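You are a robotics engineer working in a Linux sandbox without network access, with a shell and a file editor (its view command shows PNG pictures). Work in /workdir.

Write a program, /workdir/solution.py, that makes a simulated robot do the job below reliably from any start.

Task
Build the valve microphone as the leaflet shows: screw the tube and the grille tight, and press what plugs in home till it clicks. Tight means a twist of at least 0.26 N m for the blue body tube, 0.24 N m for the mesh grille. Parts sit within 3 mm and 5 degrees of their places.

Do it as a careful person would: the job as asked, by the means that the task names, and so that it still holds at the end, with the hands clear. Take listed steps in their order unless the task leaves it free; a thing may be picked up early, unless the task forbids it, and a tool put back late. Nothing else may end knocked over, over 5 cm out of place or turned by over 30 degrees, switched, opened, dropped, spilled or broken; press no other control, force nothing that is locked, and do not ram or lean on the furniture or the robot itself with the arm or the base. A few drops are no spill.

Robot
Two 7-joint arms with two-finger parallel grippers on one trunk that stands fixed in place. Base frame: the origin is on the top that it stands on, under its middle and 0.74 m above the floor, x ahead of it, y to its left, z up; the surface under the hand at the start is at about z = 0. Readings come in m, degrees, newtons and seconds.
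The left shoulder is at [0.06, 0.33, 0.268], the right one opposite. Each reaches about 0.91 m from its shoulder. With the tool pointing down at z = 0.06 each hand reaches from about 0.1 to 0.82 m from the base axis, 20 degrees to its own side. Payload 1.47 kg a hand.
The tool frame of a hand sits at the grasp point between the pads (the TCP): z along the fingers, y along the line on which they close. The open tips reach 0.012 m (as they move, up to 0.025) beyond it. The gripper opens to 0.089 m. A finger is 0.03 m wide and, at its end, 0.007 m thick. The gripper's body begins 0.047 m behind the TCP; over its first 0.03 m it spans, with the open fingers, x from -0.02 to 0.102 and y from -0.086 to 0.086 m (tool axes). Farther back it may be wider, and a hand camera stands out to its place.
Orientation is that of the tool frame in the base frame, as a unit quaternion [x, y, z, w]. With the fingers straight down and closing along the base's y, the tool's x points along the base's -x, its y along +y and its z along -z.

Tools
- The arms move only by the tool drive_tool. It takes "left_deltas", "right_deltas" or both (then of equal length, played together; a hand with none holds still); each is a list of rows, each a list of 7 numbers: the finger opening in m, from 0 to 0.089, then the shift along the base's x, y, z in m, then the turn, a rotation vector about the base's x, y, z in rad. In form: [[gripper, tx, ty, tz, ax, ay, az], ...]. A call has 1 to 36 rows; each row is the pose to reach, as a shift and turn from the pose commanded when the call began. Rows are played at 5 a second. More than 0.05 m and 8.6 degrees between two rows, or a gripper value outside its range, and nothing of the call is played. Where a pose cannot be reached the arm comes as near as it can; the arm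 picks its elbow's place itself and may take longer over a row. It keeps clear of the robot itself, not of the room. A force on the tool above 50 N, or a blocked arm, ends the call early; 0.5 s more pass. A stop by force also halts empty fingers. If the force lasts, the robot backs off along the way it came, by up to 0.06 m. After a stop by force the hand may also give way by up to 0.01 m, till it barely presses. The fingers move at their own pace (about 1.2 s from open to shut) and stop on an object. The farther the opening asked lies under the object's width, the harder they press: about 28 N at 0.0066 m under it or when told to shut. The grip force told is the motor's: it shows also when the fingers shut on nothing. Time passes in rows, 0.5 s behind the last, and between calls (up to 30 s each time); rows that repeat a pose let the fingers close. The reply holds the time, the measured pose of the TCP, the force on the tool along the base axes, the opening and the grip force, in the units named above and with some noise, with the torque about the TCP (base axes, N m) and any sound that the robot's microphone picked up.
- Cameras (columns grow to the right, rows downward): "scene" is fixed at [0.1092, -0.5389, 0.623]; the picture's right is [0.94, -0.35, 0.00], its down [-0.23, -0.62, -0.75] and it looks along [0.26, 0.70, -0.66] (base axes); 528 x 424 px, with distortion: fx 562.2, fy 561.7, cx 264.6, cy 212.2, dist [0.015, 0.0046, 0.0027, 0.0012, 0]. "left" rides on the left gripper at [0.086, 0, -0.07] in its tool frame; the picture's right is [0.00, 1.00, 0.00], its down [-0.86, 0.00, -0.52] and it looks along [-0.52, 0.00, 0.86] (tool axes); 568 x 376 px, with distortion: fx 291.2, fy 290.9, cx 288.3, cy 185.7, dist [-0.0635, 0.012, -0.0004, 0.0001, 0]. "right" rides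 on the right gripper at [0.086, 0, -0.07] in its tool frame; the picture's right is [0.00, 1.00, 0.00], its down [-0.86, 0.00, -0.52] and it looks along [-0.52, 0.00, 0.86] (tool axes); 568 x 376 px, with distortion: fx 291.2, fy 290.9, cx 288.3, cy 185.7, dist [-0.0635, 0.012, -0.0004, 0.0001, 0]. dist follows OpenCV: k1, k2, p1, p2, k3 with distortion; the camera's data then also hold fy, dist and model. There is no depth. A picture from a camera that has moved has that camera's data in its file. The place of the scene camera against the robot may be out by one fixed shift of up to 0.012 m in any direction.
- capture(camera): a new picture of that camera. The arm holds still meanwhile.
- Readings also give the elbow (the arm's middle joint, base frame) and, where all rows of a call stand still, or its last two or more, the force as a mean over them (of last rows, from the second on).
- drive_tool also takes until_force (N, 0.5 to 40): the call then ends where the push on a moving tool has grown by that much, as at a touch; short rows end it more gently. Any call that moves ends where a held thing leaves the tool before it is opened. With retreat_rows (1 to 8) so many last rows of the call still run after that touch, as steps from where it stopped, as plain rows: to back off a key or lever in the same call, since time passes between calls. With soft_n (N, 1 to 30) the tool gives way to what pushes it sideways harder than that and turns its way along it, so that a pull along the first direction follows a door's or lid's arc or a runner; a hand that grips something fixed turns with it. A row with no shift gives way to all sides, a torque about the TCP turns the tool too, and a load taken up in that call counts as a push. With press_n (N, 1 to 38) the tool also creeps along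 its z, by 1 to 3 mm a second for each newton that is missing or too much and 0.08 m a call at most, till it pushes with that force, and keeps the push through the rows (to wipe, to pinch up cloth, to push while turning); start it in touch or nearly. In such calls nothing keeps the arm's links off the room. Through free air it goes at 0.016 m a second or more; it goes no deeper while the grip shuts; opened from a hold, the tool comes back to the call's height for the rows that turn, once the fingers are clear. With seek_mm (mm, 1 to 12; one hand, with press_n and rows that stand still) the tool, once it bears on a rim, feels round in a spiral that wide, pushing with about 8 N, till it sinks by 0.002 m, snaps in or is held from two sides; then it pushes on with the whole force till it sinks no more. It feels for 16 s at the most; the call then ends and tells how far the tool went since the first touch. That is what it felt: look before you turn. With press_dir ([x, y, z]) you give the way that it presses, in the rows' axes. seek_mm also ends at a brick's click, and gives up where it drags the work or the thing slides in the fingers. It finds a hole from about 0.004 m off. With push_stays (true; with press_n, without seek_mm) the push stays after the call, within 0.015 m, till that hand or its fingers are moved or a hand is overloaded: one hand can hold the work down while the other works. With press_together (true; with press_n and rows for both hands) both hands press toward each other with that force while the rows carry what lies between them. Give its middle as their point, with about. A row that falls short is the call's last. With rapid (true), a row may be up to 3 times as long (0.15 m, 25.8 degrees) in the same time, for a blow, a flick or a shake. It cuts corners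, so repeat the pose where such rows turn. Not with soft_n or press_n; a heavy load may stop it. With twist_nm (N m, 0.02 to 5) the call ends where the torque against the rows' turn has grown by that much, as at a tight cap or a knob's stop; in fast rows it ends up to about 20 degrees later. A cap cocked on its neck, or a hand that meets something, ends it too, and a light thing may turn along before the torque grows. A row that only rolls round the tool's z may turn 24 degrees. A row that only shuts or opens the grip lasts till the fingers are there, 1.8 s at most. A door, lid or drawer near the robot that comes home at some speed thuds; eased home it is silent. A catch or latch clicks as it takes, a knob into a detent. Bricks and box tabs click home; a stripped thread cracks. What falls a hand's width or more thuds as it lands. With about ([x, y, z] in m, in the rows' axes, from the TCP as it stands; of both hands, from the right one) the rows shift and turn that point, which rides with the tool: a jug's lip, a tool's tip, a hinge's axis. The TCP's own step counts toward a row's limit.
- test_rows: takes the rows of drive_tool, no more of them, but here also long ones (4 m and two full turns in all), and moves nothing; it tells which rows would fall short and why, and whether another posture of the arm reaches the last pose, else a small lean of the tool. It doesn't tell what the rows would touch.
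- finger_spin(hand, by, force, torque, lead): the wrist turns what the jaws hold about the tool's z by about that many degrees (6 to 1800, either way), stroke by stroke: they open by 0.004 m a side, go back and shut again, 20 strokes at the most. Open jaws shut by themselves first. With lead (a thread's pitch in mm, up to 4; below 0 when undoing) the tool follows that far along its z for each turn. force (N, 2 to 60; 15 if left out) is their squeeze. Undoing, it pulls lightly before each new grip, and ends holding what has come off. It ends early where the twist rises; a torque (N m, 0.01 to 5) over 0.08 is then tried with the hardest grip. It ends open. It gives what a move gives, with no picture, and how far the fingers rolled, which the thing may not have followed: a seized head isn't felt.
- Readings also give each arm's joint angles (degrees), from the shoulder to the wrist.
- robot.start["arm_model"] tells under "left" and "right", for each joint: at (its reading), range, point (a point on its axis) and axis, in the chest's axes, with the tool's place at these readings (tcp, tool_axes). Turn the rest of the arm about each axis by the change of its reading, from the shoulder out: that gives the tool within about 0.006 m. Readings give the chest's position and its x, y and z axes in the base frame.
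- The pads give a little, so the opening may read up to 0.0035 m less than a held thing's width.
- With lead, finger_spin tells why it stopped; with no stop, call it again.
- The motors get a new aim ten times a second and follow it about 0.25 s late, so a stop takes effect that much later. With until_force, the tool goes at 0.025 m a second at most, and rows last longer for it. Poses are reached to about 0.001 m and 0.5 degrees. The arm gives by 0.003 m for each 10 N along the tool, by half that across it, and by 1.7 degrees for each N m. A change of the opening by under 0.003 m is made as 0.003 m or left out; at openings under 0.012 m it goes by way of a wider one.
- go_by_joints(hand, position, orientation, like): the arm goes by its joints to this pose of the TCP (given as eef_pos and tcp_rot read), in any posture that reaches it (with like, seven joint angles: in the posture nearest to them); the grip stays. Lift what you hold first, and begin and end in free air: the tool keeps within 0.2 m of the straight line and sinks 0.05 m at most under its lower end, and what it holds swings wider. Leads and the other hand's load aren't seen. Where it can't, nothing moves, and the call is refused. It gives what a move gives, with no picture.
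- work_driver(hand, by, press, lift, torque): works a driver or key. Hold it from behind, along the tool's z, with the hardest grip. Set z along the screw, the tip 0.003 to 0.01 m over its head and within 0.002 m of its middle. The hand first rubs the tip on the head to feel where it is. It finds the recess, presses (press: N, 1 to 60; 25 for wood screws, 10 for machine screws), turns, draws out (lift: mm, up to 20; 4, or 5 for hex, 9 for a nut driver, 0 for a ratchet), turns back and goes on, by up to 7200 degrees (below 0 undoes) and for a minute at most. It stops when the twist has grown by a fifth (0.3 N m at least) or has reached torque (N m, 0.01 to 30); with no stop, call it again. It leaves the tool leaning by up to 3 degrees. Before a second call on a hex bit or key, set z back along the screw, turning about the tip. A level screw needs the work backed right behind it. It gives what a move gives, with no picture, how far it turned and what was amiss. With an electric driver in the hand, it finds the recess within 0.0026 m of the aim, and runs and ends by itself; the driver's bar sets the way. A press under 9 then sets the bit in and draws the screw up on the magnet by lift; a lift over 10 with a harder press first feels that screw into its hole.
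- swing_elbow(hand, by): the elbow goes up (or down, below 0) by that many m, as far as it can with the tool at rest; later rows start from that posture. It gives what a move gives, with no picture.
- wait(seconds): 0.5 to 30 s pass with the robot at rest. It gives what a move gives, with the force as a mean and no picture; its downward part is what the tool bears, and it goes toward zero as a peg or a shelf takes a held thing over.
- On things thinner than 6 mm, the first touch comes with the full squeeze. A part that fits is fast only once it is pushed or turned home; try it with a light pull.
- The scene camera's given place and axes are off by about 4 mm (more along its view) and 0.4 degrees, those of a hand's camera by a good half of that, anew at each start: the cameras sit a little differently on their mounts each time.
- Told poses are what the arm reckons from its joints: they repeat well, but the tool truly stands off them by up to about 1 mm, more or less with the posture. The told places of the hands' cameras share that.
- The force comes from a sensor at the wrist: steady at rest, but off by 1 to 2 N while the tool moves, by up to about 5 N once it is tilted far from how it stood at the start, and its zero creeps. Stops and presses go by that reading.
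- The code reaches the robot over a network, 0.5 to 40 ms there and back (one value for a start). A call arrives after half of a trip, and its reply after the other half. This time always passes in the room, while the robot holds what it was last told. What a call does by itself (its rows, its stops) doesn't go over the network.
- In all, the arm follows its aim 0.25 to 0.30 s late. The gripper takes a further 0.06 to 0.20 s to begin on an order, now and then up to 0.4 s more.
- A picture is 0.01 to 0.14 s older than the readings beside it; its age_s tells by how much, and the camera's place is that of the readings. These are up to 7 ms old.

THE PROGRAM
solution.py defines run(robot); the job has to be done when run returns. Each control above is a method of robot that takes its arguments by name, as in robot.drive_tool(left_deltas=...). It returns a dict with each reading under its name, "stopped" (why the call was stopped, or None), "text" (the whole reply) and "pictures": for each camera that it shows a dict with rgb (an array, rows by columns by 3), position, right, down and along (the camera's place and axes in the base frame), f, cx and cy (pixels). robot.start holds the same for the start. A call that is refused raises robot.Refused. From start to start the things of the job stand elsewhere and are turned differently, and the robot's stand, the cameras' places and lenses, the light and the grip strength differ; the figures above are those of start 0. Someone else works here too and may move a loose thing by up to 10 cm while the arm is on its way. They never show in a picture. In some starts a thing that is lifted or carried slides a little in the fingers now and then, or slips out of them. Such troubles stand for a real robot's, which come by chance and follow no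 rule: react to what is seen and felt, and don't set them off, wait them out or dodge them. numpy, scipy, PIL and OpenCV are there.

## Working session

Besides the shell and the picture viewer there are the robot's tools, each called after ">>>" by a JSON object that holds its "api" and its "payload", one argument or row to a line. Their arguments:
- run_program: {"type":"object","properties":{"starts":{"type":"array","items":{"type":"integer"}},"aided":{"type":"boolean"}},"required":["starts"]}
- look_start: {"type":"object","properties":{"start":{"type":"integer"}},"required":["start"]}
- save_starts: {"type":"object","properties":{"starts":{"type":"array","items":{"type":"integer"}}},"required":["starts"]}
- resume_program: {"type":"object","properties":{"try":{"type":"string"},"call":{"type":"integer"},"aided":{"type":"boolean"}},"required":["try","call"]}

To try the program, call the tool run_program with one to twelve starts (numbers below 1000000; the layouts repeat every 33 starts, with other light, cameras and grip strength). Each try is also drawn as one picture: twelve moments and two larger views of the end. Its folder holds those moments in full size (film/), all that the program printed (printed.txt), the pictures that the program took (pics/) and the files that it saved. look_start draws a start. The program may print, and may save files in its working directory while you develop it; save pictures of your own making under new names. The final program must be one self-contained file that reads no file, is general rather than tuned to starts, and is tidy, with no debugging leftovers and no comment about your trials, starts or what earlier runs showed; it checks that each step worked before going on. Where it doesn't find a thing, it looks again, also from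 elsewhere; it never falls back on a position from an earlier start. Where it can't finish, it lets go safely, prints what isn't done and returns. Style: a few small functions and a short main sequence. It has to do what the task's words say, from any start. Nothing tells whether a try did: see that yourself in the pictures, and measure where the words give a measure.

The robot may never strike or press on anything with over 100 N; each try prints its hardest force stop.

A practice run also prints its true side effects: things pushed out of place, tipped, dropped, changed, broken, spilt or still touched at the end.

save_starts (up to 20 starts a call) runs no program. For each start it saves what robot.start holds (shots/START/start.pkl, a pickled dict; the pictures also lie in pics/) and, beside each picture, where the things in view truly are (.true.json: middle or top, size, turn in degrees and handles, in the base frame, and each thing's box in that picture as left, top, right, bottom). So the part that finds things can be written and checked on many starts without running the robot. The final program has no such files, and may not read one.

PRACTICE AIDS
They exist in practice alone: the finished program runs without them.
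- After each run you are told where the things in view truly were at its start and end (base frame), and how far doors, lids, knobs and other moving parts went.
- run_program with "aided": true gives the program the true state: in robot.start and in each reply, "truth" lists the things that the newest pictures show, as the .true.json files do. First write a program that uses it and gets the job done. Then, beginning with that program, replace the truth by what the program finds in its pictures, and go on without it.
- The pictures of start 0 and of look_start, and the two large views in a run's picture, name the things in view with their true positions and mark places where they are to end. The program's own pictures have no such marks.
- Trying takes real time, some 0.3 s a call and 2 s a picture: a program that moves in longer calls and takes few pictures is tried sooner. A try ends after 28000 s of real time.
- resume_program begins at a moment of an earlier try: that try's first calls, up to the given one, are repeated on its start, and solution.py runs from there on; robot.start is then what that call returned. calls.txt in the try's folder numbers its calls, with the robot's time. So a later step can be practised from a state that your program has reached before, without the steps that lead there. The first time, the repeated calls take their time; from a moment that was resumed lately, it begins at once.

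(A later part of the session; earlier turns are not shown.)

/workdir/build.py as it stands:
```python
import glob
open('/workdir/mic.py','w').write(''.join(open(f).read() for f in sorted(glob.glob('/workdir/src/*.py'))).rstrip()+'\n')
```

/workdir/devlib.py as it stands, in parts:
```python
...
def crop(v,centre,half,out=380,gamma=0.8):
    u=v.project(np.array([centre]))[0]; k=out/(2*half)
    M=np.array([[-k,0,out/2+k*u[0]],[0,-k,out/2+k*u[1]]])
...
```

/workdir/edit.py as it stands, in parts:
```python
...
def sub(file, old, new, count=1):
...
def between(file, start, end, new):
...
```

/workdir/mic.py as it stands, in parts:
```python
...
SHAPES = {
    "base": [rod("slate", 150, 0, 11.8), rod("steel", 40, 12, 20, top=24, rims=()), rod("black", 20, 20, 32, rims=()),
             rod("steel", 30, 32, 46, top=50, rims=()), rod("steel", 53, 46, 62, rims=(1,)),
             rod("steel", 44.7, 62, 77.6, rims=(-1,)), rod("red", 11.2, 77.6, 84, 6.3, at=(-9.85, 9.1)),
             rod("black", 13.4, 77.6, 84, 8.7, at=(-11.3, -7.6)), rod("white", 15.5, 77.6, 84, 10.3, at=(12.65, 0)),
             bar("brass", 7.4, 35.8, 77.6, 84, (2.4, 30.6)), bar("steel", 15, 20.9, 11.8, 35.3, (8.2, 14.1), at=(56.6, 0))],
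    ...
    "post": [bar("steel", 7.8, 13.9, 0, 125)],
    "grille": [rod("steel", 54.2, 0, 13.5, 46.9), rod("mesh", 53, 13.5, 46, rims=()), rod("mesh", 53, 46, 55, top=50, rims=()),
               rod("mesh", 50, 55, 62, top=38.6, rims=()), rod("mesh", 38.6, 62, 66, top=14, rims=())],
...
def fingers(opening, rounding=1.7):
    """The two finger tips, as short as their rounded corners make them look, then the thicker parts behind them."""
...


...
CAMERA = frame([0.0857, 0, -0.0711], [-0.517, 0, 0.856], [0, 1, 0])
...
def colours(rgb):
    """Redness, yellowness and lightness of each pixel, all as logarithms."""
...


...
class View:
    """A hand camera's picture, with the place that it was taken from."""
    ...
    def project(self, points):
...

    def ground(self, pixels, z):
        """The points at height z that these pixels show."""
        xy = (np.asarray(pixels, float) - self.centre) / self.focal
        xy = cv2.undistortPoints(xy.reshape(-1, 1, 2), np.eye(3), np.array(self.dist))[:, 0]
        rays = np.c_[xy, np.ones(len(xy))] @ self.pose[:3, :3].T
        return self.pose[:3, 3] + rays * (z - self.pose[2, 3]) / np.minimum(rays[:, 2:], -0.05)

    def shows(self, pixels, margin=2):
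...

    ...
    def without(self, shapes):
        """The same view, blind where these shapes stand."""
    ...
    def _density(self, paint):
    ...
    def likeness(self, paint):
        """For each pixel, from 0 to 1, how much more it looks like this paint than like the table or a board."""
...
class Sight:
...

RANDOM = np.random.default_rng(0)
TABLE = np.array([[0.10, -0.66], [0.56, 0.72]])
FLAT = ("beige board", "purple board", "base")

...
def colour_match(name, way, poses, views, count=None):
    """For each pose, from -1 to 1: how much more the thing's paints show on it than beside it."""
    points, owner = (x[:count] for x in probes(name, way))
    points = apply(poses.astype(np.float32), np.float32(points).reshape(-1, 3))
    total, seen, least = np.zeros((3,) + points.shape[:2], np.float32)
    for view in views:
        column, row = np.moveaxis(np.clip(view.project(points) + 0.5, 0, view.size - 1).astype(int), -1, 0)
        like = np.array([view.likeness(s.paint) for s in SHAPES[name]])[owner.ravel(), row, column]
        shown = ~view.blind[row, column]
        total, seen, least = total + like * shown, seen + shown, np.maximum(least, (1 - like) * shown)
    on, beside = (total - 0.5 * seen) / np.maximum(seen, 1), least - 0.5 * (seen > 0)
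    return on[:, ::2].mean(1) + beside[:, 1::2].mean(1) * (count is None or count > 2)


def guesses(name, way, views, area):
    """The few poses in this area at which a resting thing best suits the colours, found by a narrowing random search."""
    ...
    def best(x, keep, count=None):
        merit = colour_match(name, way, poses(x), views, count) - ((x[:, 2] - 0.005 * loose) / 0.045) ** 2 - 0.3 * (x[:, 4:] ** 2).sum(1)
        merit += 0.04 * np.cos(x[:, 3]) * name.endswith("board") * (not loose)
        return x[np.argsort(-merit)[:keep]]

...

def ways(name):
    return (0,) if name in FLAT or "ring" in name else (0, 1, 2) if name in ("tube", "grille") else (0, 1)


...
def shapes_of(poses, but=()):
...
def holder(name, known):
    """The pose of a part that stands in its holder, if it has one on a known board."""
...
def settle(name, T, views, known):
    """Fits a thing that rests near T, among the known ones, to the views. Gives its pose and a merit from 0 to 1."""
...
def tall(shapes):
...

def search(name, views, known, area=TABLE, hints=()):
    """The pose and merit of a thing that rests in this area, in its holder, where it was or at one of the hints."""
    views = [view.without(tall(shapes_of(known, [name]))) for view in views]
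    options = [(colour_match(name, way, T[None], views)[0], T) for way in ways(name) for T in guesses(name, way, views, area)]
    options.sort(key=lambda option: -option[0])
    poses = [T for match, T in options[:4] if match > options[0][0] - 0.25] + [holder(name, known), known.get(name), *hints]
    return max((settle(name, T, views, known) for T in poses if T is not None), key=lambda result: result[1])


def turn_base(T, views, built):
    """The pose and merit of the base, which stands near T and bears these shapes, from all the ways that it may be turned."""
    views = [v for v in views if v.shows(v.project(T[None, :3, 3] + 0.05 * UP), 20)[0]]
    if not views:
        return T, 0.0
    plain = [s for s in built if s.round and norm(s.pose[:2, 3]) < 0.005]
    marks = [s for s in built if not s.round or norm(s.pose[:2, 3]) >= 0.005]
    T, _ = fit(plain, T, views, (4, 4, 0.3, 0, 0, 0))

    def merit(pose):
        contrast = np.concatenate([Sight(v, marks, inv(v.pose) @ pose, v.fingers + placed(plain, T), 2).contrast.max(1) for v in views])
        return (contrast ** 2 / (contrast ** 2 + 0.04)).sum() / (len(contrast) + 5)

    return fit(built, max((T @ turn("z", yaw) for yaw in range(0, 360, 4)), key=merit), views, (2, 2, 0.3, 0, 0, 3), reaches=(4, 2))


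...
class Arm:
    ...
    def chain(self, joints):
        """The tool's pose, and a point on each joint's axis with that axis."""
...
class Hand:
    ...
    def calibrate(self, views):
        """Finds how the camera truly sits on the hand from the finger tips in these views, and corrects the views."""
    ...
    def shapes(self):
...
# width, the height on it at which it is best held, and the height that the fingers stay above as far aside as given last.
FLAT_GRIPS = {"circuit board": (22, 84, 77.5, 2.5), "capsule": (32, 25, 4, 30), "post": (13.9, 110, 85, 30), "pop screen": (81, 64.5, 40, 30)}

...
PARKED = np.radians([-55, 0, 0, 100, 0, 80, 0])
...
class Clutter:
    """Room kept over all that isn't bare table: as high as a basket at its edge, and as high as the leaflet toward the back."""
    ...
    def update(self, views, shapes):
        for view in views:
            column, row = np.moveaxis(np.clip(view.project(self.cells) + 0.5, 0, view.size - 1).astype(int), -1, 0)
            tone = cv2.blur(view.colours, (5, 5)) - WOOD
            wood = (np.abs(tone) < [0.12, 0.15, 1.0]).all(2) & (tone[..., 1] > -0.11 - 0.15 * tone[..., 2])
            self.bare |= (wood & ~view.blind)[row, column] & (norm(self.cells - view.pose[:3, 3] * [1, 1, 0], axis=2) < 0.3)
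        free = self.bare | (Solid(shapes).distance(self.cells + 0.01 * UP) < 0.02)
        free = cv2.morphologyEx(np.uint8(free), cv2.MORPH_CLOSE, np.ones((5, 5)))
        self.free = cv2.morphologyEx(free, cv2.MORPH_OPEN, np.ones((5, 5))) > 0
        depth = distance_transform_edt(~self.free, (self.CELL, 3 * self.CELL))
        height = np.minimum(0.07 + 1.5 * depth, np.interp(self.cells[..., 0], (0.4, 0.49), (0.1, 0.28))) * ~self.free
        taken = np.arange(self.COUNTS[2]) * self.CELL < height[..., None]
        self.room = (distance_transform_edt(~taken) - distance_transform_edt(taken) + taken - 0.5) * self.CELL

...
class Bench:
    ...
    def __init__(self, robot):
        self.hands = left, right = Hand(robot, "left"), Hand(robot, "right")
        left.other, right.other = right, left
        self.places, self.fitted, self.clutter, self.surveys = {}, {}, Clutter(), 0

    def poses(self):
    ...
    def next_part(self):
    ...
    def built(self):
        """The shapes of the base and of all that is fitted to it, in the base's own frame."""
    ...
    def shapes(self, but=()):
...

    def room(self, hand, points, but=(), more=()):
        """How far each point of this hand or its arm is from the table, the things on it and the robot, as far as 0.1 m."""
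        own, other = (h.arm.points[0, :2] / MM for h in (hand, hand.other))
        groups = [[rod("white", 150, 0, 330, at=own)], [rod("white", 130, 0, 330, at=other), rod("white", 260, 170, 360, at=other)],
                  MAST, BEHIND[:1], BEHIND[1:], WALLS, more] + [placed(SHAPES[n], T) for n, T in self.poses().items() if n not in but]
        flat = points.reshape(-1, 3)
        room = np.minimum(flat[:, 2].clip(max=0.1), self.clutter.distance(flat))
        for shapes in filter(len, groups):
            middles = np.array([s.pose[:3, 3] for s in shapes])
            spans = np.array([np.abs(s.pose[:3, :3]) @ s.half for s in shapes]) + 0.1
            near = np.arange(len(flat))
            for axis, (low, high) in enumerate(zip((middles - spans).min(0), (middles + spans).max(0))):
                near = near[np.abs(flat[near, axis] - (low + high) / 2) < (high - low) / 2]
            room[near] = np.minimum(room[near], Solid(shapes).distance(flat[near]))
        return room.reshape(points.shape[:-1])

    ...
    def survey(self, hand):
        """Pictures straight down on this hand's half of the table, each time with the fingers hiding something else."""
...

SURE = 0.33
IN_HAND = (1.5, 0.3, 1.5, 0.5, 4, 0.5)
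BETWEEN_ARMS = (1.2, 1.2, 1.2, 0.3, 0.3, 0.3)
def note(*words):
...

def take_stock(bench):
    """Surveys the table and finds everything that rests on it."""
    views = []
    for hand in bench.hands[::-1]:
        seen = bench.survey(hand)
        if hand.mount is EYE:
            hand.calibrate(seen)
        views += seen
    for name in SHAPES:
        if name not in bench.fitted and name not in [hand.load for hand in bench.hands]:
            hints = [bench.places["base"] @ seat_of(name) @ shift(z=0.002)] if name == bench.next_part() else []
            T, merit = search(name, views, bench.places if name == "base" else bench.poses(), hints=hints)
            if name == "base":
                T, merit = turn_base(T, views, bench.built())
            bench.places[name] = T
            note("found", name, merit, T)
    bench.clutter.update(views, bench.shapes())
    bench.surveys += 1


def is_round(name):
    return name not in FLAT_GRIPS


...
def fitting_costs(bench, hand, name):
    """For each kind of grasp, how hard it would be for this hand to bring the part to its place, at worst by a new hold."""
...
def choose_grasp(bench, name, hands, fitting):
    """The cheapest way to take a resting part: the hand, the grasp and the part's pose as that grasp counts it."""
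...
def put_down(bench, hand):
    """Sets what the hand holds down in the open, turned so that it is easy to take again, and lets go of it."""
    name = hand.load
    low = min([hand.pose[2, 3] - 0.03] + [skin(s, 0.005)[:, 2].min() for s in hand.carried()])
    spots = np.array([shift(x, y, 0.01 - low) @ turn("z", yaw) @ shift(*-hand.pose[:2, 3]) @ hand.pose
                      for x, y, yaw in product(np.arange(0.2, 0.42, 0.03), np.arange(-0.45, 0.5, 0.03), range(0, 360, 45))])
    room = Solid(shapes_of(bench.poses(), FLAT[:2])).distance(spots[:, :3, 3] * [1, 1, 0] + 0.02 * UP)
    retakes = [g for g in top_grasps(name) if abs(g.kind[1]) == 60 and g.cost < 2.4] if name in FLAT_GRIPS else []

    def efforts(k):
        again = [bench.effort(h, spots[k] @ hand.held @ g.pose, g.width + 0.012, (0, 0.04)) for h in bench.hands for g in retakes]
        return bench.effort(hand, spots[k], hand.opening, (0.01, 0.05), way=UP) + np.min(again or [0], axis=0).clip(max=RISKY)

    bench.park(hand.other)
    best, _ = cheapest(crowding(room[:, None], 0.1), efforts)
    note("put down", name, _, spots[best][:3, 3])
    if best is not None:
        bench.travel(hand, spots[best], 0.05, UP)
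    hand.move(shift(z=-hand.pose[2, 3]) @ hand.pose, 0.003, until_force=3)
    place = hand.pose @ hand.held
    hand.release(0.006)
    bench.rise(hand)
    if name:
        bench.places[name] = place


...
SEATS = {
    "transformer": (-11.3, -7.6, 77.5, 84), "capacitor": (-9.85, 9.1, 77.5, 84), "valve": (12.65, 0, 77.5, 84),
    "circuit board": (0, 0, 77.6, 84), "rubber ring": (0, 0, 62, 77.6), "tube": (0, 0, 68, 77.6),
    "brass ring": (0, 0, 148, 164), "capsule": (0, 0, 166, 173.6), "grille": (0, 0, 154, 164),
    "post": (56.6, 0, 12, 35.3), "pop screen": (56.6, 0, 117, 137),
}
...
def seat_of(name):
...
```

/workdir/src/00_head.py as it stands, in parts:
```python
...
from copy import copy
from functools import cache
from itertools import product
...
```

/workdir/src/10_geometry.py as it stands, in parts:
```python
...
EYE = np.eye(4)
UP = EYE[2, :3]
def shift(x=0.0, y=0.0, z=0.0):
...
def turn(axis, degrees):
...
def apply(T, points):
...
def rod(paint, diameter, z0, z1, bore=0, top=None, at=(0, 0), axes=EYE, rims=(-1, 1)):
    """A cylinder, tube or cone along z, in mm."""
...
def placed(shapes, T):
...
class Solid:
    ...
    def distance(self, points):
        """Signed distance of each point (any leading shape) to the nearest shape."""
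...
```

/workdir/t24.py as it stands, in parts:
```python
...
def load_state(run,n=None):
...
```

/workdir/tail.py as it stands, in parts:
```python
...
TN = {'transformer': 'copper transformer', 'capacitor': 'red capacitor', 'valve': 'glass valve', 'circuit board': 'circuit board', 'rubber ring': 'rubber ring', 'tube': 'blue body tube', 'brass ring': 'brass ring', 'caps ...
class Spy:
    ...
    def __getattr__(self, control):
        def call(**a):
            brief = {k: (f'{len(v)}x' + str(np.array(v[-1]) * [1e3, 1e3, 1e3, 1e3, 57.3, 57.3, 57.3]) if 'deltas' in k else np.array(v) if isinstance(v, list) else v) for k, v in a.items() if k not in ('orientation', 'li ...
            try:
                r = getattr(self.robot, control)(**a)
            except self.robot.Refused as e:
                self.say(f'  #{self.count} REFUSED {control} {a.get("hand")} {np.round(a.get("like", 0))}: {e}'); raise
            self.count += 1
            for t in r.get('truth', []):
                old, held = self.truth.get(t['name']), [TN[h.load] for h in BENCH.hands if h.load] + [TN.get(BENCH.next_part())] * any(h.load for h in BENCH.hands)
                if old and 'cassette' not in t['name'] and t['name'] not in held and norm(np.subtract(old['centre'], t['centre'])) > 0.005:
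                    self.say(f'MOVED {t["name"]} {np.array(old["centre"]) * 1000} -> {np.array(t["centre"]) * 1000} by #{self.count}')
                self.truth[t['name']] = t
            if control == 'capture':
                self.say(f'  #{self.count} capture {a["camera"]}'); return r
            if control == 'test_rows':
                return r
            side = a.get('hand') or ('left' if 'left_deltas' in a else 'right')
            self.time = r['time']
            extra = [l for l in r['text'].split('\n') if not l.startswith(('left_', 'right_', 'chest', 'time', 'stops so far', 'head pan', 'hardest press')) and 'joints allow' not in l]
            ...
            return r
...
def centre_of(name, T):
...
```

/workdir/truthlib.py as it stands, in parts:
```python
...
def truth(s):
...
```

View /workdir/v/a.png

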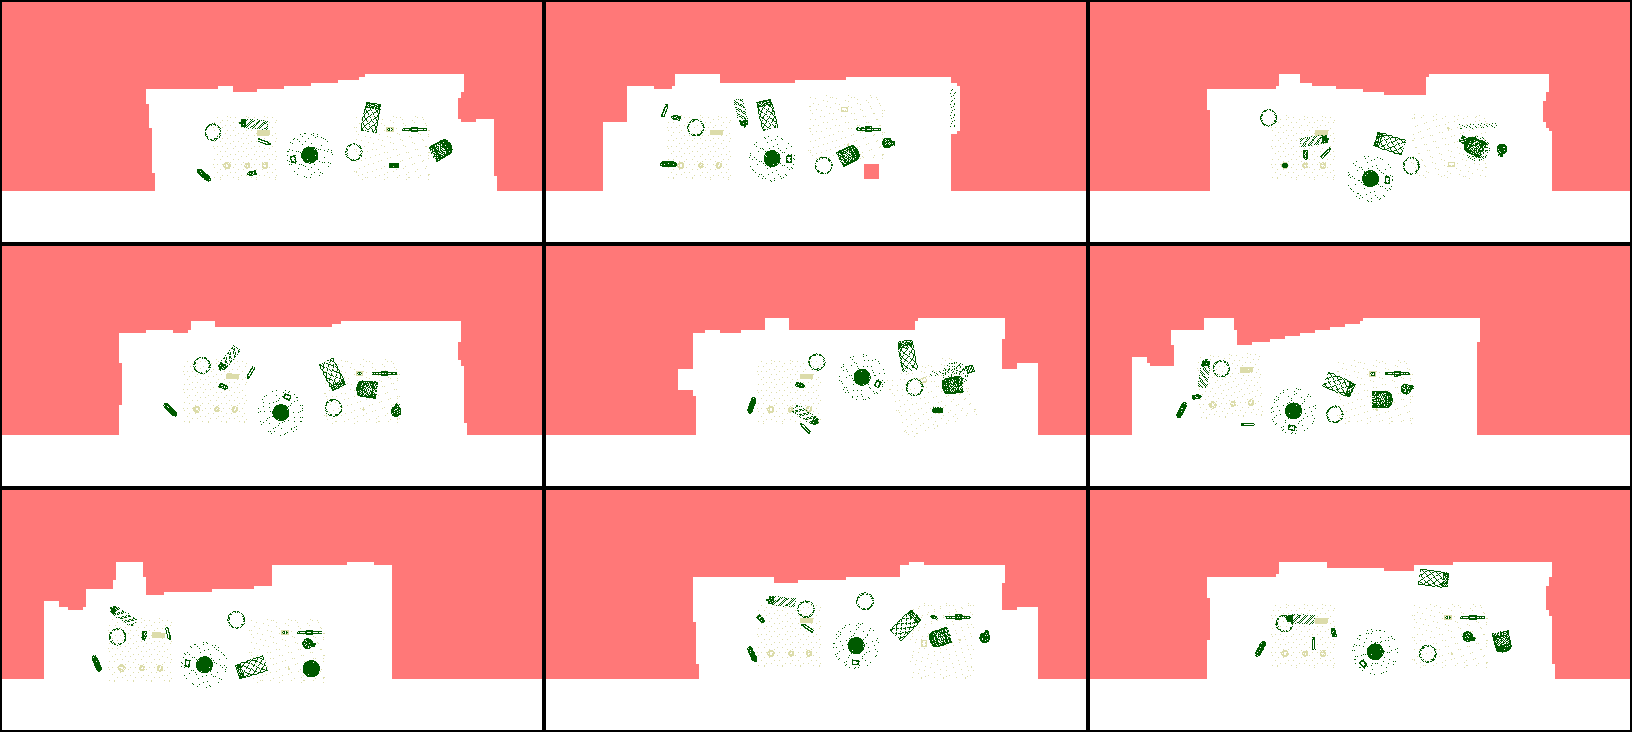

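View /workdir/v/b.png

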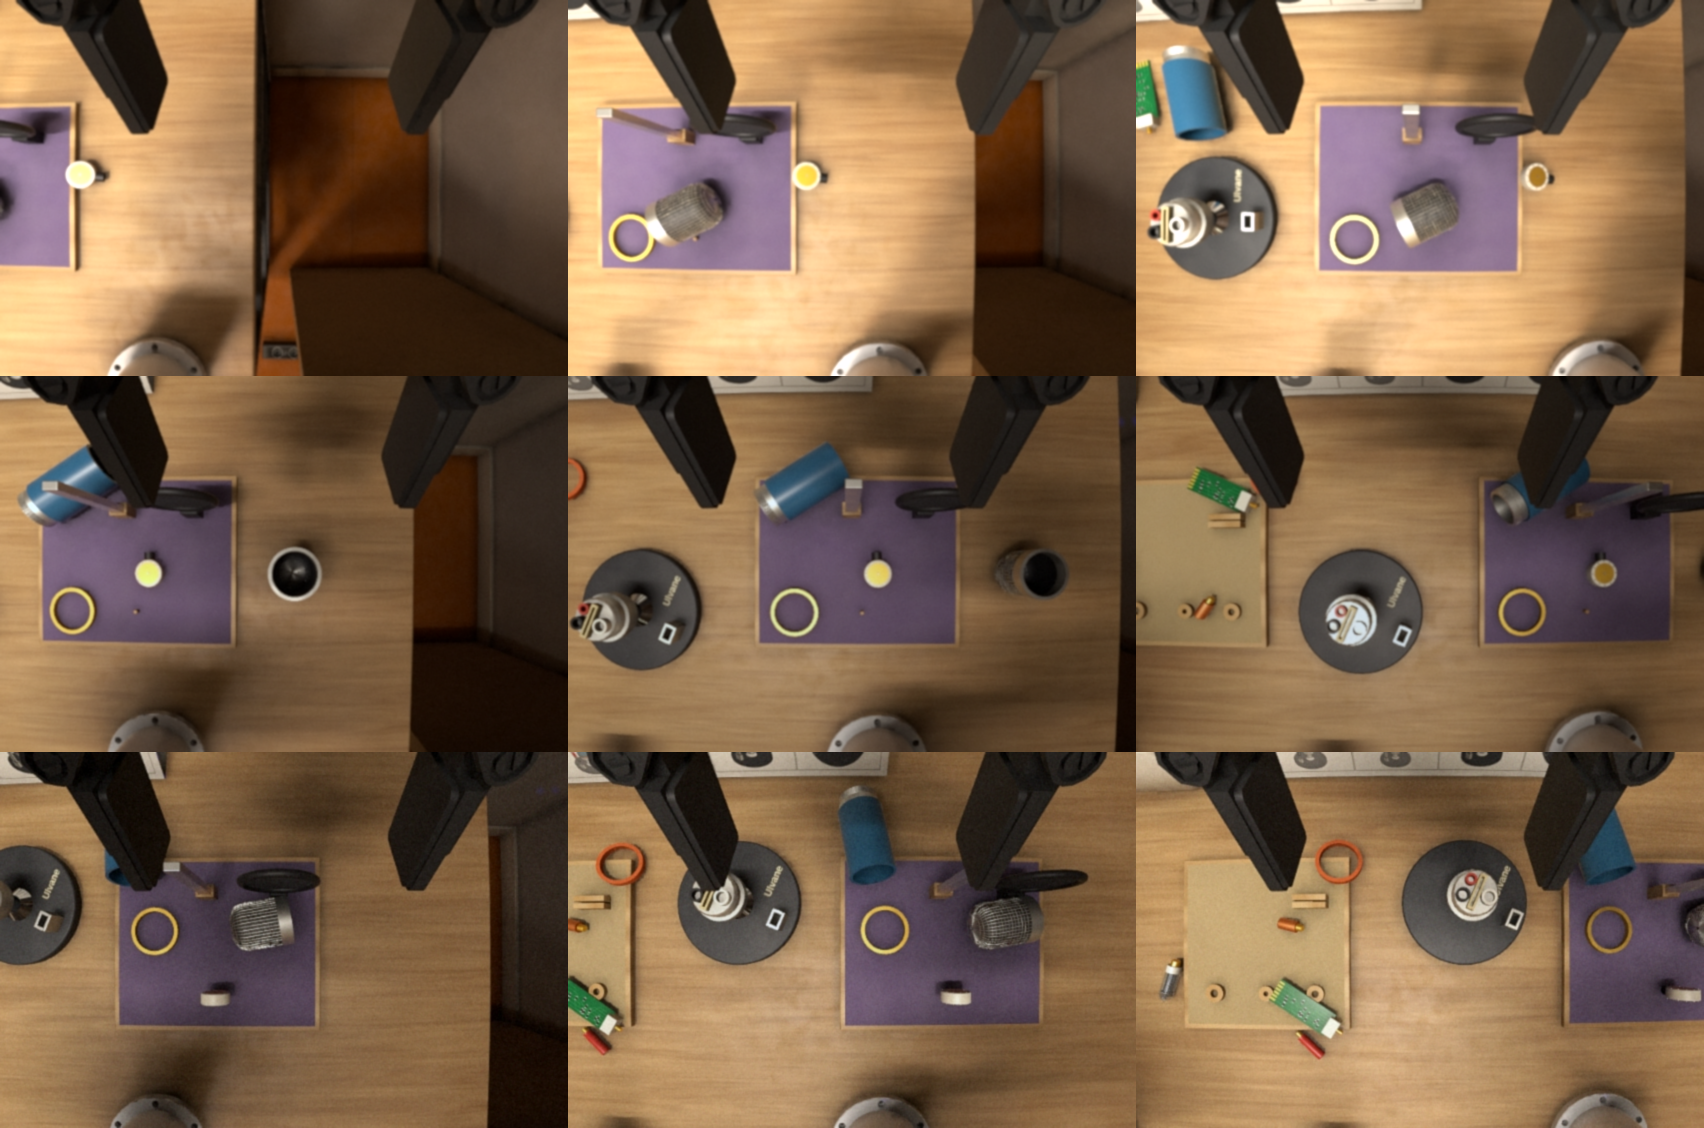

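```bash
cd /workdir && export OMP_NUM_THREADS=1 OPENBLAS_NUM_THREADS=1; sed -n 50,70p devlib.py; python - <<'E'
from edit import *
sub('tail.py',"if old and 'cassette' not in t['name'] and","if old and 'cassette' not in t['name'] and 'sock' not in t['name'] and")
sub('40','''def ways(name):''','''def board_guess(name, views):
    """The pose, roughly square to the robot, at which a board's top covers most of its colour."""
    top, cell = next(s for s in SHAPES[name] if s.paint != "wood"), 0.004
    cells = np.moveaxis(np.mgrid[0:0.7:cell, -0.8:0.8:cell, 0.009:1], 0, -1)[:, :, 0]
    total, seen = np.zeros((2,) + cells.shape[:2])
    for view in views:
        at = view.indices(cells)
        total, seen = total + (view.likeness(top.paint)[at] - 0.3) * ~view.blind[at], seen + ~view.blind[at]
    window = np.moveaxis(np.mgrid[-45:46, -45:46, 0:1], 0, -1)[:, :, 0] * cell
    yaws = range(-40, 41, 2)
    covers = np.array([cv2.filter2D(total / seen.clip(1), -1, 1.0 * (np.abs(apply(turn("z", -yaw), window)) < top.half).all(2)) for yaw in yaws])
    k, i, j = np.unravel_index(covers.argmax(), covers.shape)
    return shift(*cells[i, j, :2]) @ turn("z", yaws[k])


def ways(name):''')
sub('40','''        merit += 0.04 * np.cos(x[:, 3]) * name.endswith("board") * (not loose)
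''','')
sub('40','''        column, row = np.moveaxis(np.clip(view.project(points) + 0.5, 0, view.size - 1).astype(int), -1, 0)
''','''        row, column = view.indices(points)
''')
sub('40','''    views = [view.without(tall(shapes_of(known, [name]))) for view in views]
''','''    if name in BOARDS:
        return settle(name, board_guess(name, views), views, known)
    views = [view.without(tall(shapes_of(known, [name]))) for view in views]
''')
sub('40','''FLAT = ("beige board", "purple board", "base")''','''BOARDS = ("beige board", "purple board")
FLAT = BOARDS + ("base",)''')
sub('70','FLAT[:2]','BOARDS')
sub('30','''    def ground(self, pixels, z):
        """The points at height z that these pixels show."""
        xy = (np.asarray(pixels, float) - self.centre) / self.focal
        xy = cv2.undistortPoints(xy.reshape(-1, 1, 2), np.eye(3), np.array(self.dist))[:, 0]
        rays = np.c_[xy, np.ones(len(xy))] @ self.pose[:3, :3].T
        return self.pose[:3, 3] + rays * (z - self.pose[2, 3]) / np.minimum(rays[:, 2:], -0.05)
''','''    def indices(self, points):
        """The rows and columns at which these points show; those outside fall on the border."""
        return tuple(np.moveaxis(np.clip(self.project(points) + 0.5, 0, self.size - 1).astype(int), -1, 0)[::-1])
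''')
sub('60','''            column, row = np.moveaxis(np.clip(view.project(self.cells) + 0.5, 0, view.size - 1).astype(int), -1, 0)
''','')
sub('60','(wood & ~view.blind)[row, column]','(wood & ~view.blind)[view.indices(self.cells)]')
sub('20','''"grille": [rod("steel", 54.2, 0, 13.5, 46.9), rod("mesh"''','''"grille": [rod("steel", 54.2, 0, 13.5, 46.9), rod("black", 46.9, 13, 13.5, rims=()), rod("mesh"''')
E
python build.py; cat > t37.py <<'E'
"""offline take_stock on the first six views of runs"""
from t26 import *
def stock_views(run):
    b=load_state(run,10**9); V=[]
    for n in sorted(int(f[-8:-4]) for f in glob.glob(f'runs/{run}/view*.pkl'))[:6]:
        d=pickle.load(open(f'runs/{run}/view{n:04d}.pkl','rb'))
        h=b.hands[d['side']=='right']
        pic=dict(rgb=np.uint8((d['rgb']*d['cast']).clip(0,255)),f=d['focal'][0],fy=d['focal'][1],cx=d['centre'][0],cy=d['centre'][1],dist=d['dist'])
        v=View(pic,d['tool']@CAMERA@h.mount,placed(fingers(d['opening']),d['tool']),d['cast']); v.rgb=np.float32(d['rgb']); v.colours=colours(v.rgb)
        v.grounds={p:v._density(p) for p in v.grounds}; v.strange=0.01+0.1*v._density('steel'); v.raw=d['rgb']; V.append(v); truth=d['truth']
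    return V,truth
if __name__=='__main__':
  for run in sorted(sum([glob.glob(f'runs/{a}*') for a in sys.argv[1:]],[])):
    run=run.split('/')[1]; V,truth=stock_views(run); known={}; out=[]; t0=time.time()
    for name in SHAPES:
        T,m=search(name,V,known)
        if name=='base': T,m=turn_base(T,V,SHAPES['base'])
        t=truth.get(TN[name]); e=norm((centre_of(name,T)-t['centre'])[:2 if name in FLAT else 3])*1000 if t else np.nan
        H=holder(name,known)
        if H is not None:
            hm=settle(name,H,[v.without(tall(shapes_of(known,[name]))) for v in V],known)[1]; there=t and norm(centre_of(name,H)-t['centre'])<0.008
            if (hm<0.55 if there else hm>0.2): out.append(f'[{name} holder {hm:.2f} {"there" if there else "empty"}]')
        known[name]=T
        if not e<4 or m<0.38: out.append(f'{name} m={m:.2f} err={e:.0f}')
    pickle.dump(known,open(f'runs/{run}/known.pkl','wb'))
    print(run,f'{time.time()-t0:.0f}s','; '.join(out),flush=True)
E
(python t37.py 031_start1 > v/o1.txt 2>&1 & python t37.py 031_start2 029 > v/o2.txt 2>&1; wait); cat v/o1.txt v/o2.txt
```

```text
    pic=dict(rgb=d['rgb'],f=d['focal'][0],fy=d['focal'][1],cx=d['centre'][0],cy=d['centre'][1],dist=d['dist'])
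    v=View(pic,d['pose'],placed(fingers(d['opening']),d['tool']),(1,1,1))
    v.rgb=d['rgb'].astype(np.float32)+0.5; v.colours=colours(v.rgb); v.raw=d['rgb']; v.d=d; v.truth=d['truth']; v.tool=d['tool']
    v.other=[Shape(*s) for s in d['other']]
    return v
def crop(v,centre,half,out=380,gamma=0.8):
    u=v.project(np.array([centre]))[0]; k=out/(2*half)
    M=np.array([[-k,0,out/2+k*u[0]],[0,-k,out/2+k*u[1]]])
    im=cv2.warpAffine(v.raw[...,::-1].copy(),M,(out,out),flags=cv2.INTER_CUBIC); return (255*(im/255.)**gamma).astype(np.uint8)
import re
def view_numbers(run,pattern):
    """numbers of the views taken just before notes that match"""
    out=[];last=[]
    for l in open(glob.glob(f'/workdir/runs/{run}*/log.txt')[0]):
        m=re.match(r'  #(\d+) capture',l)
        if m: last=(last+[int(m.group(1))])[-3:]
        elif re.search(pattern,l): out.append((list(last),l.strip()))
    return out
031_start11 55s [post holder 0.55 there]; grille m=0.50 err=5
031_start12 55s capsule m=0.54 err=9
031_start13 49s 
031_start14 47s 
031_start15 50s 
031_start16 46s 
031_start18 42s [pop screen holder 0.45 there]; grille m=0.60 err=8
031_start19 49s 
029_start1 50s tube m=0.47 err=7
029_start3 60s grille m=0.39 err=10
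029_start4 54s 
029_start7 51s 
029_start8 52s 
029_start9 49s 
031_start20 48s 
031_start21 51s 
031_start22 49s 
```

```bash
cd /workdir && export OMP_NUM_THREADS=1 OPENBLAS_NUM_THREADS=1; python - <<'E'
from edit import *
between('40','def search(','def turn_base','''def search(name, views, known, area=TABLE, hints=(), suspicion=lambda T: 0):
    """The pose and merit of a thing that rests in its holder, in this area, where it was or at one of the hints."""
    if name in BOARDS:
        return settle(name, board_guess(name, views), views, known)
    views = [view.without(tall(shapes_of(known, [name]))) for view in views]
    results = [settle(name, T, views, known) for T in [holder(name, known)] if T is not None]
    if not results or results[0][1] < SURE:
        options = [(colour_match(name, way, T[None], views)[0] - suspicion(T), T) for way in ways(name) for T in guesses(name, way, views, area)]
        options.sort(key=lambda option: -option[0])
        poses = [T for match, T in options[:4] if match > options[0][0] - 0.25] + [known.get(name), *hints]
        results += [settle(name, T, views, known) for T in poses if T is not None]
    return max(results, key=lambda result: result[1] - suspicion(result[0]))


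''')
sub('70','SURE = 0.33\n','')
sub('40','RANDOM = np.random.default_rng(0)\n','RANDOM = np.random.default_rng(0)\nSURE = 0.33  # the least merit of a thing that counts as seen\n')
between('70','def take_stock','def is_round','''def take_stock(bench):
    """Surveys the table and finds everything that rests on it."""
    views = []
    for hand in bench.hands[::-1]:
        seen = bench.survey(hand)
        if hand.mount is EYE:
            hand.calibrate(seen)
        views += seen
    bench.surveys += 1
    for name in FLAT:
        bench.places[name], merit = search(name, views, bench.places)
        note("found", name, merit, bench.places[name])
    bench.places["base"] = turn_base(bench.places["base"], views, bench.built())
    bench.clutter.update(views, bench.shapes())
    for name in SHAPES:
        if name in SEATS and name not in bench.fitted and name not in [hand.load for hand in bench.hands]:
            hints = [bench.places["base"] @ seat_of(name) @ shift(z=0.002)] if name == bench.next_part() else []
            bench.places[name], merit = search(name, views, bench.poses(), TABLE, hints, partial(bench.suspicion, name))
            note("found", name, merit, bench.places[name])
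    bench.clutter.update([], bench.shapes())


''')
sub('00','from functools import cache','from functools import cache, partial')
between('40','def turn_base','    plain =','''def turn_base(T, views, built):
    """The pose of the base, which stands near T and bears these shapes, from all the ways that it may be turned."""
    views = [v for v in views if v.shows(v.project(T[None, :3, 3] + 0.05 * UP), 20)[0]]
    if not views:
        return T
''')
sub('40','views, (2, 2, 0.3, 0, 0, 3), reaches=(4, 2))','views, (2, 2, 0.3, 0, 0, 3), reaches=(4, 2))[0]')
sub('60','''        self.places, self.fitted, self.clutter, self.surveys = {}, {}, Clutter(), 0
''','''        self.places, self.fitted, self.clutter, self.surveys, self.missed = {}, {}, Clutter(), 0, []
''')
sub('60','''    def room(self, hand''','''    def suspicion(self, name, T):
        """How much less to trust a part that seems to be deep in the clutter, or where it was looked for in vain."""
        cluttered = self.clutter.distance(np.array([[*T[:2, 3], 0.12]]))[0] < 0
        return 0.3 * cluttered + 0.15 * sum(part == name and norm((T - place)[:3, 3]) < 0.03 for part, place in self.missed)

    def room(self, hand''')
sub('60','''            spans = np.array''','''            reach = np.array''')
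sub('60','zip((middles - spans).min(0), (middles + spans).max(0))','zip((middles - reach).min(0), (middles + reach).max(0))')
sub('55','(22, 84, 77.5, 2.5)','(22, 84, 79.5, 2.5)')
sub('t37.py',"if name=='base': T,m=turn_base(T,V,SHAPES['base'])","if name=='base': T=turn_base(T,V,SHAPES['base'])")
E
python build.py; cat > t38.py <<'E'
"""grasp feasibility of each part in order"""
from t26 import *
def bench_of(run):
    b=load_state(run,10**9); b.fitted={}; b.places=pickle.load(open(f'runs/{run}/known.pkl','rb'))
    b.clutter.update([],b.shapes())
    for h in b.hands: h.load=None; h.joints=PARKED.copy(); h.pose=h.arm.chain(PARKED[None])[0][0]; h.mishaps=[]
    return b
def upto(b,name):
    for n in SEATS:
        if n==name: return b
        del b.places[n]; b.fitted[n]=seat_of(n)
if __name__=='__main__':
  for run in sorted(sum([glob.glob(f'runs/{a}*') for a in sys.argv[1:]],[])):
    run=run.split('/')[1]; b=bench_of(run); out=[]; t0=time.time(); said=[]
    mic.note=lambda *a: said.append(a)
    for name in SEATS:
        fitting={h:fitting_costs(b,h,name) for h in b.hands}
        try:
            h,g,T=choose_grasp(b,name,b.hands,fitting); c=min(x[1] for x in said[-1][2:])
            if c>6.5: out.append(f'{name} {c:.1f} (own {g.cost:.1f}, fit {[round(float(min(f.values())),1) for f in fitting.values()]}) {g.kind}')
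        except Trouble as e: out.append(f'{name} NONE')
        del b.places[name]; b.fitted[name]=seat_of(name)
    print(run,f'{time.time()-t0:.0f}s','; '.join(out),flush=True)
E
(python t38.py 031_start1 > v/o1.txt 2>&1 & python t38.py 031_start2 029 > v/o2.txt 2>&1; wait); cat v/o1.txt v/o2.txt
```

```text
031_start11 18s 
031_start12 12s rubber ring 14.5 (own 0.0, fit [14.0, 0.0]) (22, 0)
031_start13 10s circuit board 13.6 (own 12.1, fit [0.0, 0.0]) (22, -45); rubber ring 12.5 (own 0.3, fit [11.7, 0.0]) (22, 0); capsule 7.4 (own 2.4, fit [0.5, 0.0]) (32, -45)
031_start14 17s circuit board NONE
031_start15 19s capsule 6.7 (own 3.3, fit [0.0, 0.0]) (32, 90); grille 10.7 (own 2.0, fit [1.3, 0.0]) (54, -78)
031_start16 11s 
031_start18 20s capacitor NONE; rubber ring 9.6 (own 0.3, fit [0.0, 0.0]) (22, 0)
031_start19 15s rubber ring 14.4 (own 0.0, fit [14.0, 0.0]) (22, 0); capsule 17.4 (own 10.7, fit [0.0, 0.0]) (32, -60); post 13.8 (own 1.5, fit [11.7, 14.0]) (13.9, 14)
029_start1 16s circuit board 19.0 (own 16.6, fit [0.0, 0.0]) (22, -105)
029_start3 23s circuit board 16.8 (own 15.6, fit [0.0, 0.0]) (22, -75)
029_start4 19s transformer 7.7 (own 3.4, fit [0.0, 0.0]) (13.9, -66); rubber ring 14.5 (own 0.0, fit [14.0, 0.0]) (22, 0)
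029_start7 12s capsule 21.8 (own 14.0, fit [0.0, 0.0]) (32, -105)
029_start8 22s transformer 7.7 (own 3.9, fit [0.0, 0.0]) (13.9, -66); capsule 11.5 (own 3.5, fit [0.0, 0.0]) (32, -60)
029_start9 19s capacitor 7.3 (own 3.4, fit [0.0, 0.0]) (10.5, -66)
031_start20 18s rubber ring 14.5 (own 0.0, fit [14.0, 9.7]) (22, 0); tube 10.3 (own 0.0, fit [14.0, 9.7]) (51.8, 90); capsule NONE; grille 12.8 (own 0.0, fit [14.0, 9.5]) (53, 0)
031_start21 24s capacitor 6.5 (own 3.3, fit [0.0, 0.0]) (10.5, -66); circuit board 18.6 (own 4.9, fit [0.0, 0.0]) (22, 75); post 14.4 (own 0.0, fit [7.4, 13.1]) (13.9, 0)
031_start22 13s capsule 17.8 (own 12.9, fit [0.0, 0.0]) (32, 90)
```

```bash
cd /workdir && export OMP_NUM_THREADS=1 OPENBLAS_NUM_THREADS=1; cat > t39.py <<'E'
from t38 import *
from t37 import stock_views
def sheet(cases,out=300):
    ims=[]
    for run,name in cases:
        V,_=stock_views(run); T=pickle.load(open(f'runs/{run}/known.pkl','rb'))[name]; c=centre_of(name,T)
        v=min(V,key=lambda v:norm(v.pose[:2,3]-c[:2])+v.blind[v.indices(c[None])][0])
        im=crop(v,c,65,out); cv2.putText(im,run[-7:]+' '+name[:9]+f' {np.degrees(np.arccos(T[2,2])):.0f} r{np.degrees(np.arctan(T[2,1]/T[2,0])):.0f}',(2,14),0,0.5,(0,0,0),1); ims.append(im)
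    ims+=[ims[0]*0]*(-len(ims)%5)
    cv2.imwrite('v/a.png',np.vstack([np.hstack(ims[k:k+5]) for k in range(0,len(ims),5)]))
if __name__=='__main__':
    P,C='circuit board','capsule'
    sheet([('031_start13',P),('031_start14',P),('029_start1',P),('029_start3',P),('031_start21',P),('031_start19',C),('029_start7',C),('029_start8',C),('031_start20',C),('031_start22',C),('031_start18','capacitor'),('031_start18','rubber ring'),('031_start15','grille'),('031_start13',C),('029_start9','capacitor')])
E
python t39.py
```

```text
(no output)
```

View /workdir/v/a.png

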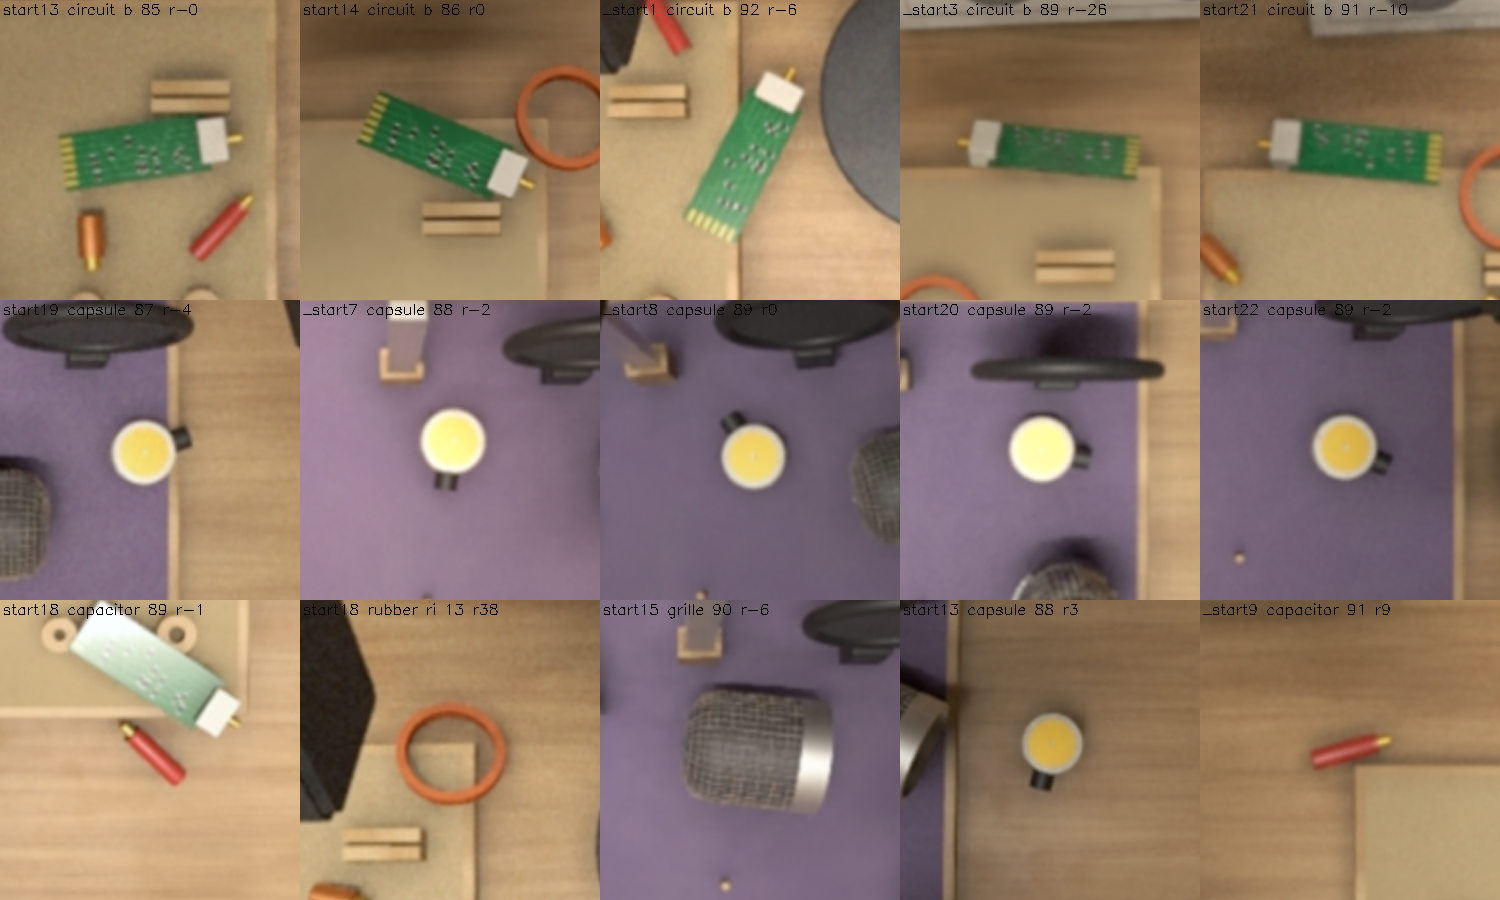

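```bash
cd /workdir && export OMP_NUM_THREADS=1 OPENBLAS_NUM_THREADS=1; for r in 029_start1 029_start3 029_start7; do python tr.py $r 6 TROUBLE 3 150 | grep -v "go_by\|^route"; done; python - <<'E'
from t38 import *
for run,name in (('031_start18','capacitor'),('031_start21','circuit board'),('031_start18','rubber ring')):
    b=upto(bench_of(run),name); best(b,name,2)
E
```

```text
----- 029_start1
choices circuit board ('left', (18.51), 16.58, (22, -105))
 #348 left=2x[29 0.86 -2.94 -8.72 -0.61 0.15 0.09] until_force=8 -> p=[379.4 167.5 50 ] F=[-0.2 -0.1 0.2] w=27.9 g=0.1 
 #349 left=11x[29 1.26 -7.36 -18.44 -0.15 0.07 0.14] until_force=5 -> p=[381.2 160.9 34.3] F=[-0.7 -0.3 1 ] w=27.9 g=0.0 stopped in row 11 (left hand)
 #350 left=2x[29 -0.07 0.43 1.1 0 0 0 ] -> p=[381.1 161.1 35.2] F=[-0.1 -0.4 0.1] w=27.9 g=0.1 
MOVED circuit board [336 173 9] -> [332 169 12] by #351
 #351 left=3x[0 0 0 0 0 0 0] -> p=[382 161.4 37.4] F=[-0.13 1.14 3.98] w=0.0 g=21.9 
TROUBLE the fingers did not close on the circuit board as they should
----- 029_start1
choices circuit board ('left', (15.98), 15.08, (22, -60))
 #405 left=2x[29 -5.77 0.96 -7.77 -0.11 -0.16 0.1 ] until_force=8 -> p=[379.2 151.9 48.3] F=[0.2 -0.3 0.2] w=28.8 g=0.0 
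 #406 left=11x[29 -11.81 1.97 -15.39 -0.07 -0.19 0.24] until_force=5 -> p=[369.3 154.3 35.6] F=[-0.8 0.1 0.9] w=28.8 g=0.3 stopped in row 11 (left han
 #407 left=2x[29 0.73 -0.12 0.98 0 0 0 ] -> p=[370.6 154 36.5] F=[0 -0.1 0.3] w=28.8 g=0.0 
MOVED circuit board [331 170 9] -> [324 170 10] by #408
 #408 left=3x[0 0 0 0 0 0 0] -> p=[370.6 154 36.6] F=[0.37 0.24 0.94] w=0.0 g=23.0 
TROUBLE the fingers did not close on the circuit board as they should
----- 029_start1
 #464 left=2x[29 -5.68 1.18 -8.04 0 0.05 -0.07] until_force=8 -> p=[370.3 148.9 48.2] F=[-0.2 -0.3 0.1] w=28.8 g=0.0 
 #465 left=3x[34 0 0 0 0 0 0] -> p=[370.3 149 48.1] F=[-0.13 -0.3 0.15] w=33.6 g=0.0 
 #466 left=11x[34 -11.89 2.91 -15.2 0 0.05 -0.07] until_force=5 -> p=[359.7 151.9 35 ] F=[-0.6 -0.2 1.1] w=33.6 g=0.1 stopped in row 11 (left hand): t
 #467 left=2x[34 0.91 -0.21 1.2 0 0 0 ] -> p=[360.8 151.6 35.9] F=[-0.2 -0.3 0.1] w=33.6 g=0.1 
MOVED circuit board [324 170 9] -> [316 171 10] by #468
 #468 left=3x[0 0 0 0 0 0 0] -> p=[360.8 151.6 36.1] F=[0.2 0.16 1.1 ] w=0.0 g=22.0 
TROUBLE the fingers did not close on the circuit board as they should
----- 029_start3
 #354 left=3x[34 0 0 0 0 0 0] -> p=[451.1 253.4 76.7] F=[-0.61 -0.99 2.56] w=33.6 g=0.1 
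seen circuit board 0.83 0.82 2 c=[423.9 139.3 8.3] tilt=87.9 c=[424.1 139.5 8.6] tilt=88.0 TRUE [424 140 9] tilt=88 yaw=176.0
choices circuit board ('left', (12.96), 10.77, (22, -30))
 #357 left=7x[34 -12.16 -40.45 -31.22 -0.79 1.88 0.43] until_force=8 -> p=[451.4 253.4 76.5] F=[0.6 -0.8 0.5] w=33.6 g=0.0 stopped in row 2 (left hand
TROUBLE the left hand met something on its way
----- 029_start3
MOVED teal t-shirt [616 433 48] -> [626 442 47] by #403
MOVED cream basket [624 550 40] -> [633 560 40] by #403
TROUBLE the left arm did not get where it should
----- 029_start3
TROUBLE the left arm did not get where it should
----- 029_start7
 #337 right=7x[34 4.68 0.49 -50.1 -0.42 2.2 -0.02] until_force=8 -> p=[440.8 230.7 60.6] F=[-0.5 -0.5 0.4] w=34.4 g=0.0 
seen circuit board 0.72 0.73 3 c=[397.6 220.4 9.8] tilt=89.9 c=[397.2 220.5 9.5] tilt=90.2 TRUE [399 220 10] tilt=90 yaw=101.0
choices circuit board ('right', (4.09), 3.33, (22, 90))
 #340 right=3x[34 0.45 -2.01 -11.03 1.67 0.9 -0.48] until_force=8 -> p=[441.6 228.2 49.7] F=[-0.4 -0.6 0.3] w=34.4 g=0.1 
 #341 right=11x[34 -0.35 0.74 -19.82 0.29 -0.28 0.2 ] until_force=5 -> p=[441.3 229.2 29.7] F=[-0.8 -0.5 0.6] w=34.4 g=0.1 
 #342 right=3x[0 0 0 0 0 0 0] -> p=[441.5 229 29.6] F=[-0.59 -0.48 0.43] w=30.1 g=28.0 
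TROUBLE the fingers did not close on the circuit board as they should
----- 029_start7
 #394 right=7x[34 2.49 1.69 -50.42 -1.53 1.06 0.29] until_force=8 -> p=[440.3 229.6 60.3] F=[-0.3 -0.3 0.6] w=34.0 g=0.0 
seen circuit board 0.74 0.72 3 c=[397.5 220.2 9.6] tilt=90.1 c=[397.1 220 9.3] tilt=90.3 TRUE [400 220 10] tilt=90 yaw=102.0
choices circuit board ('right', (4.09), 3.33, (22, 90))
 #397 right=3x[34 1.1 -0.83 -10.81 1.78 1.32 -0.48] until_force=8 -> p=[441.8 228.8 49.3] F=[-0.1 -0.6 0.5] w=34.0 g=0.0 
 #398 right=11x[34 -0.6 0.12 -19.8 0.07 -0.01 -0.02] until_force=5 -> p=[441.5 229.5 30 ] F=[-0.3 -0.7 0.7] w=34.0 g=0.0 
 #399 right=3x[0 0 0 0 0 0 0] -> p=[441.5 229.5 30.1] F=[-0.19 -0.66 0.88] w=30.1 g=28.2 
TROUBLE the fingers did not close on the circuit board as they should
----- 029_start7
vantage right 5.44 [0.03 0.02 0.2 ]
looked for post 0.46 c=[470.9 -194.1 4.8] tilt=90.4 TRUE [350 -243 72] tilt=0 yaw=-78.0
TROUBLE no hand reaches the post
capacitor [187.  32.   5.] [-0.71 -0.7   0.01] 1458
  left (10.5, -90) 1.4 eff 17.8 [ 0.17 -0.19 -0.97] strain 1.0; beige board 15.4 at [13. 13. 25.]; circuit board 12.7 at [13. 19. 19.]; table 8.1 at [ 13. -17.  25.]; mast 2.4 at [-59.  -9. -90.]; mast/arm 1.3
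  left (10.5, -90) 1.1 eff 18.3 [ 0.17 -0.19 -0.97] strain 1.0; beige board 14.9 at [13. 13. 25.]; circuit board 7.2 at [13. 19. 19.]; table 7.7 at [ 13. -17.  25.]; mast 6.2 at [-59.  -9. -90.]; mast/arm 2.4
  right (10.5, -90) 1.4 eff 17.9 [ 0.17 -0.19 -0.97] strain 0.0; beige board 15.4 at [13. 13. 25.]; circuit board 12.7 at [13. 19. 19.]; table 8.1 at [ 13. -17.  25.]; mast 2.4 at [-59.  -9. -90.]; mast/arm 2.5
  right (10.5, -90) 1.1 eff 18.0 [ 0.17 -0.19 -0.97] strain 0.0; beige board 14.9 at [13. 13. 25.]; circuit board 7.2 at [13. 19. 19.]; table 7.7 at [ 13. -17.  25.]; mast 6.2 at [-59.  -9. -90.]; mast/arm 3.0
circuit board [424. 112.   8.] [ 0.1   0.99 -0.01] 640
  left (22, -75) 4.9 eff 3.5 [-0.2  -0.25 -0.95] strain 0.1; clutter 3.4 at [-20. -52. -54.]
  left (22, 75) 4.9 eff 3.5 [-0.2  -0.25 -0.95] strain 0.1; clutter 3.4 at [-20.  52. -54.]
  right (22, 135) 15.0 eff 8.8 [ 0.09  0.69 -0.72] strain 0.3; beige board 8.5 at [-15. -20.  23.]; clutter 3.4 at [-10.  62. -54.]
  right (22, -135) 15.0 eff 8.9 [ 0.09  0.69 -0.72] strain 0.4; beige board 8.5 at [15. 20. 23.]; rubber ring 3.1 at [ 91. -11. -66.]; clutter 3.4 at [-10. -62. -54.]
rubber ring [408.  -8.   8.] [ 0.16 -0.16  0.97] 48
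  left (22, 0) 0.3 eff 8.7 [-0.16  0.16 -0.97] strain 0.0; beige board 8.7 at [-8. -8. 25.]
  left (22, 0) 0.3 eff 8.7 [-0.16  0.16 -0.97] strain 0.0; beige board 8.7 at [ 8.  8. 25.]
  right (22, 0) 0.3 eff 8.7 [-0.16  0.16 -0.97] strain 0.0; beige board 8.7 at [-8. -8. 25.]
  right (22, 0) 0.3 eff 8.7 [-0.16  0.16 -0.97] strain 0.0; beige board 8.7 at [ 8.  8. 25.]
```

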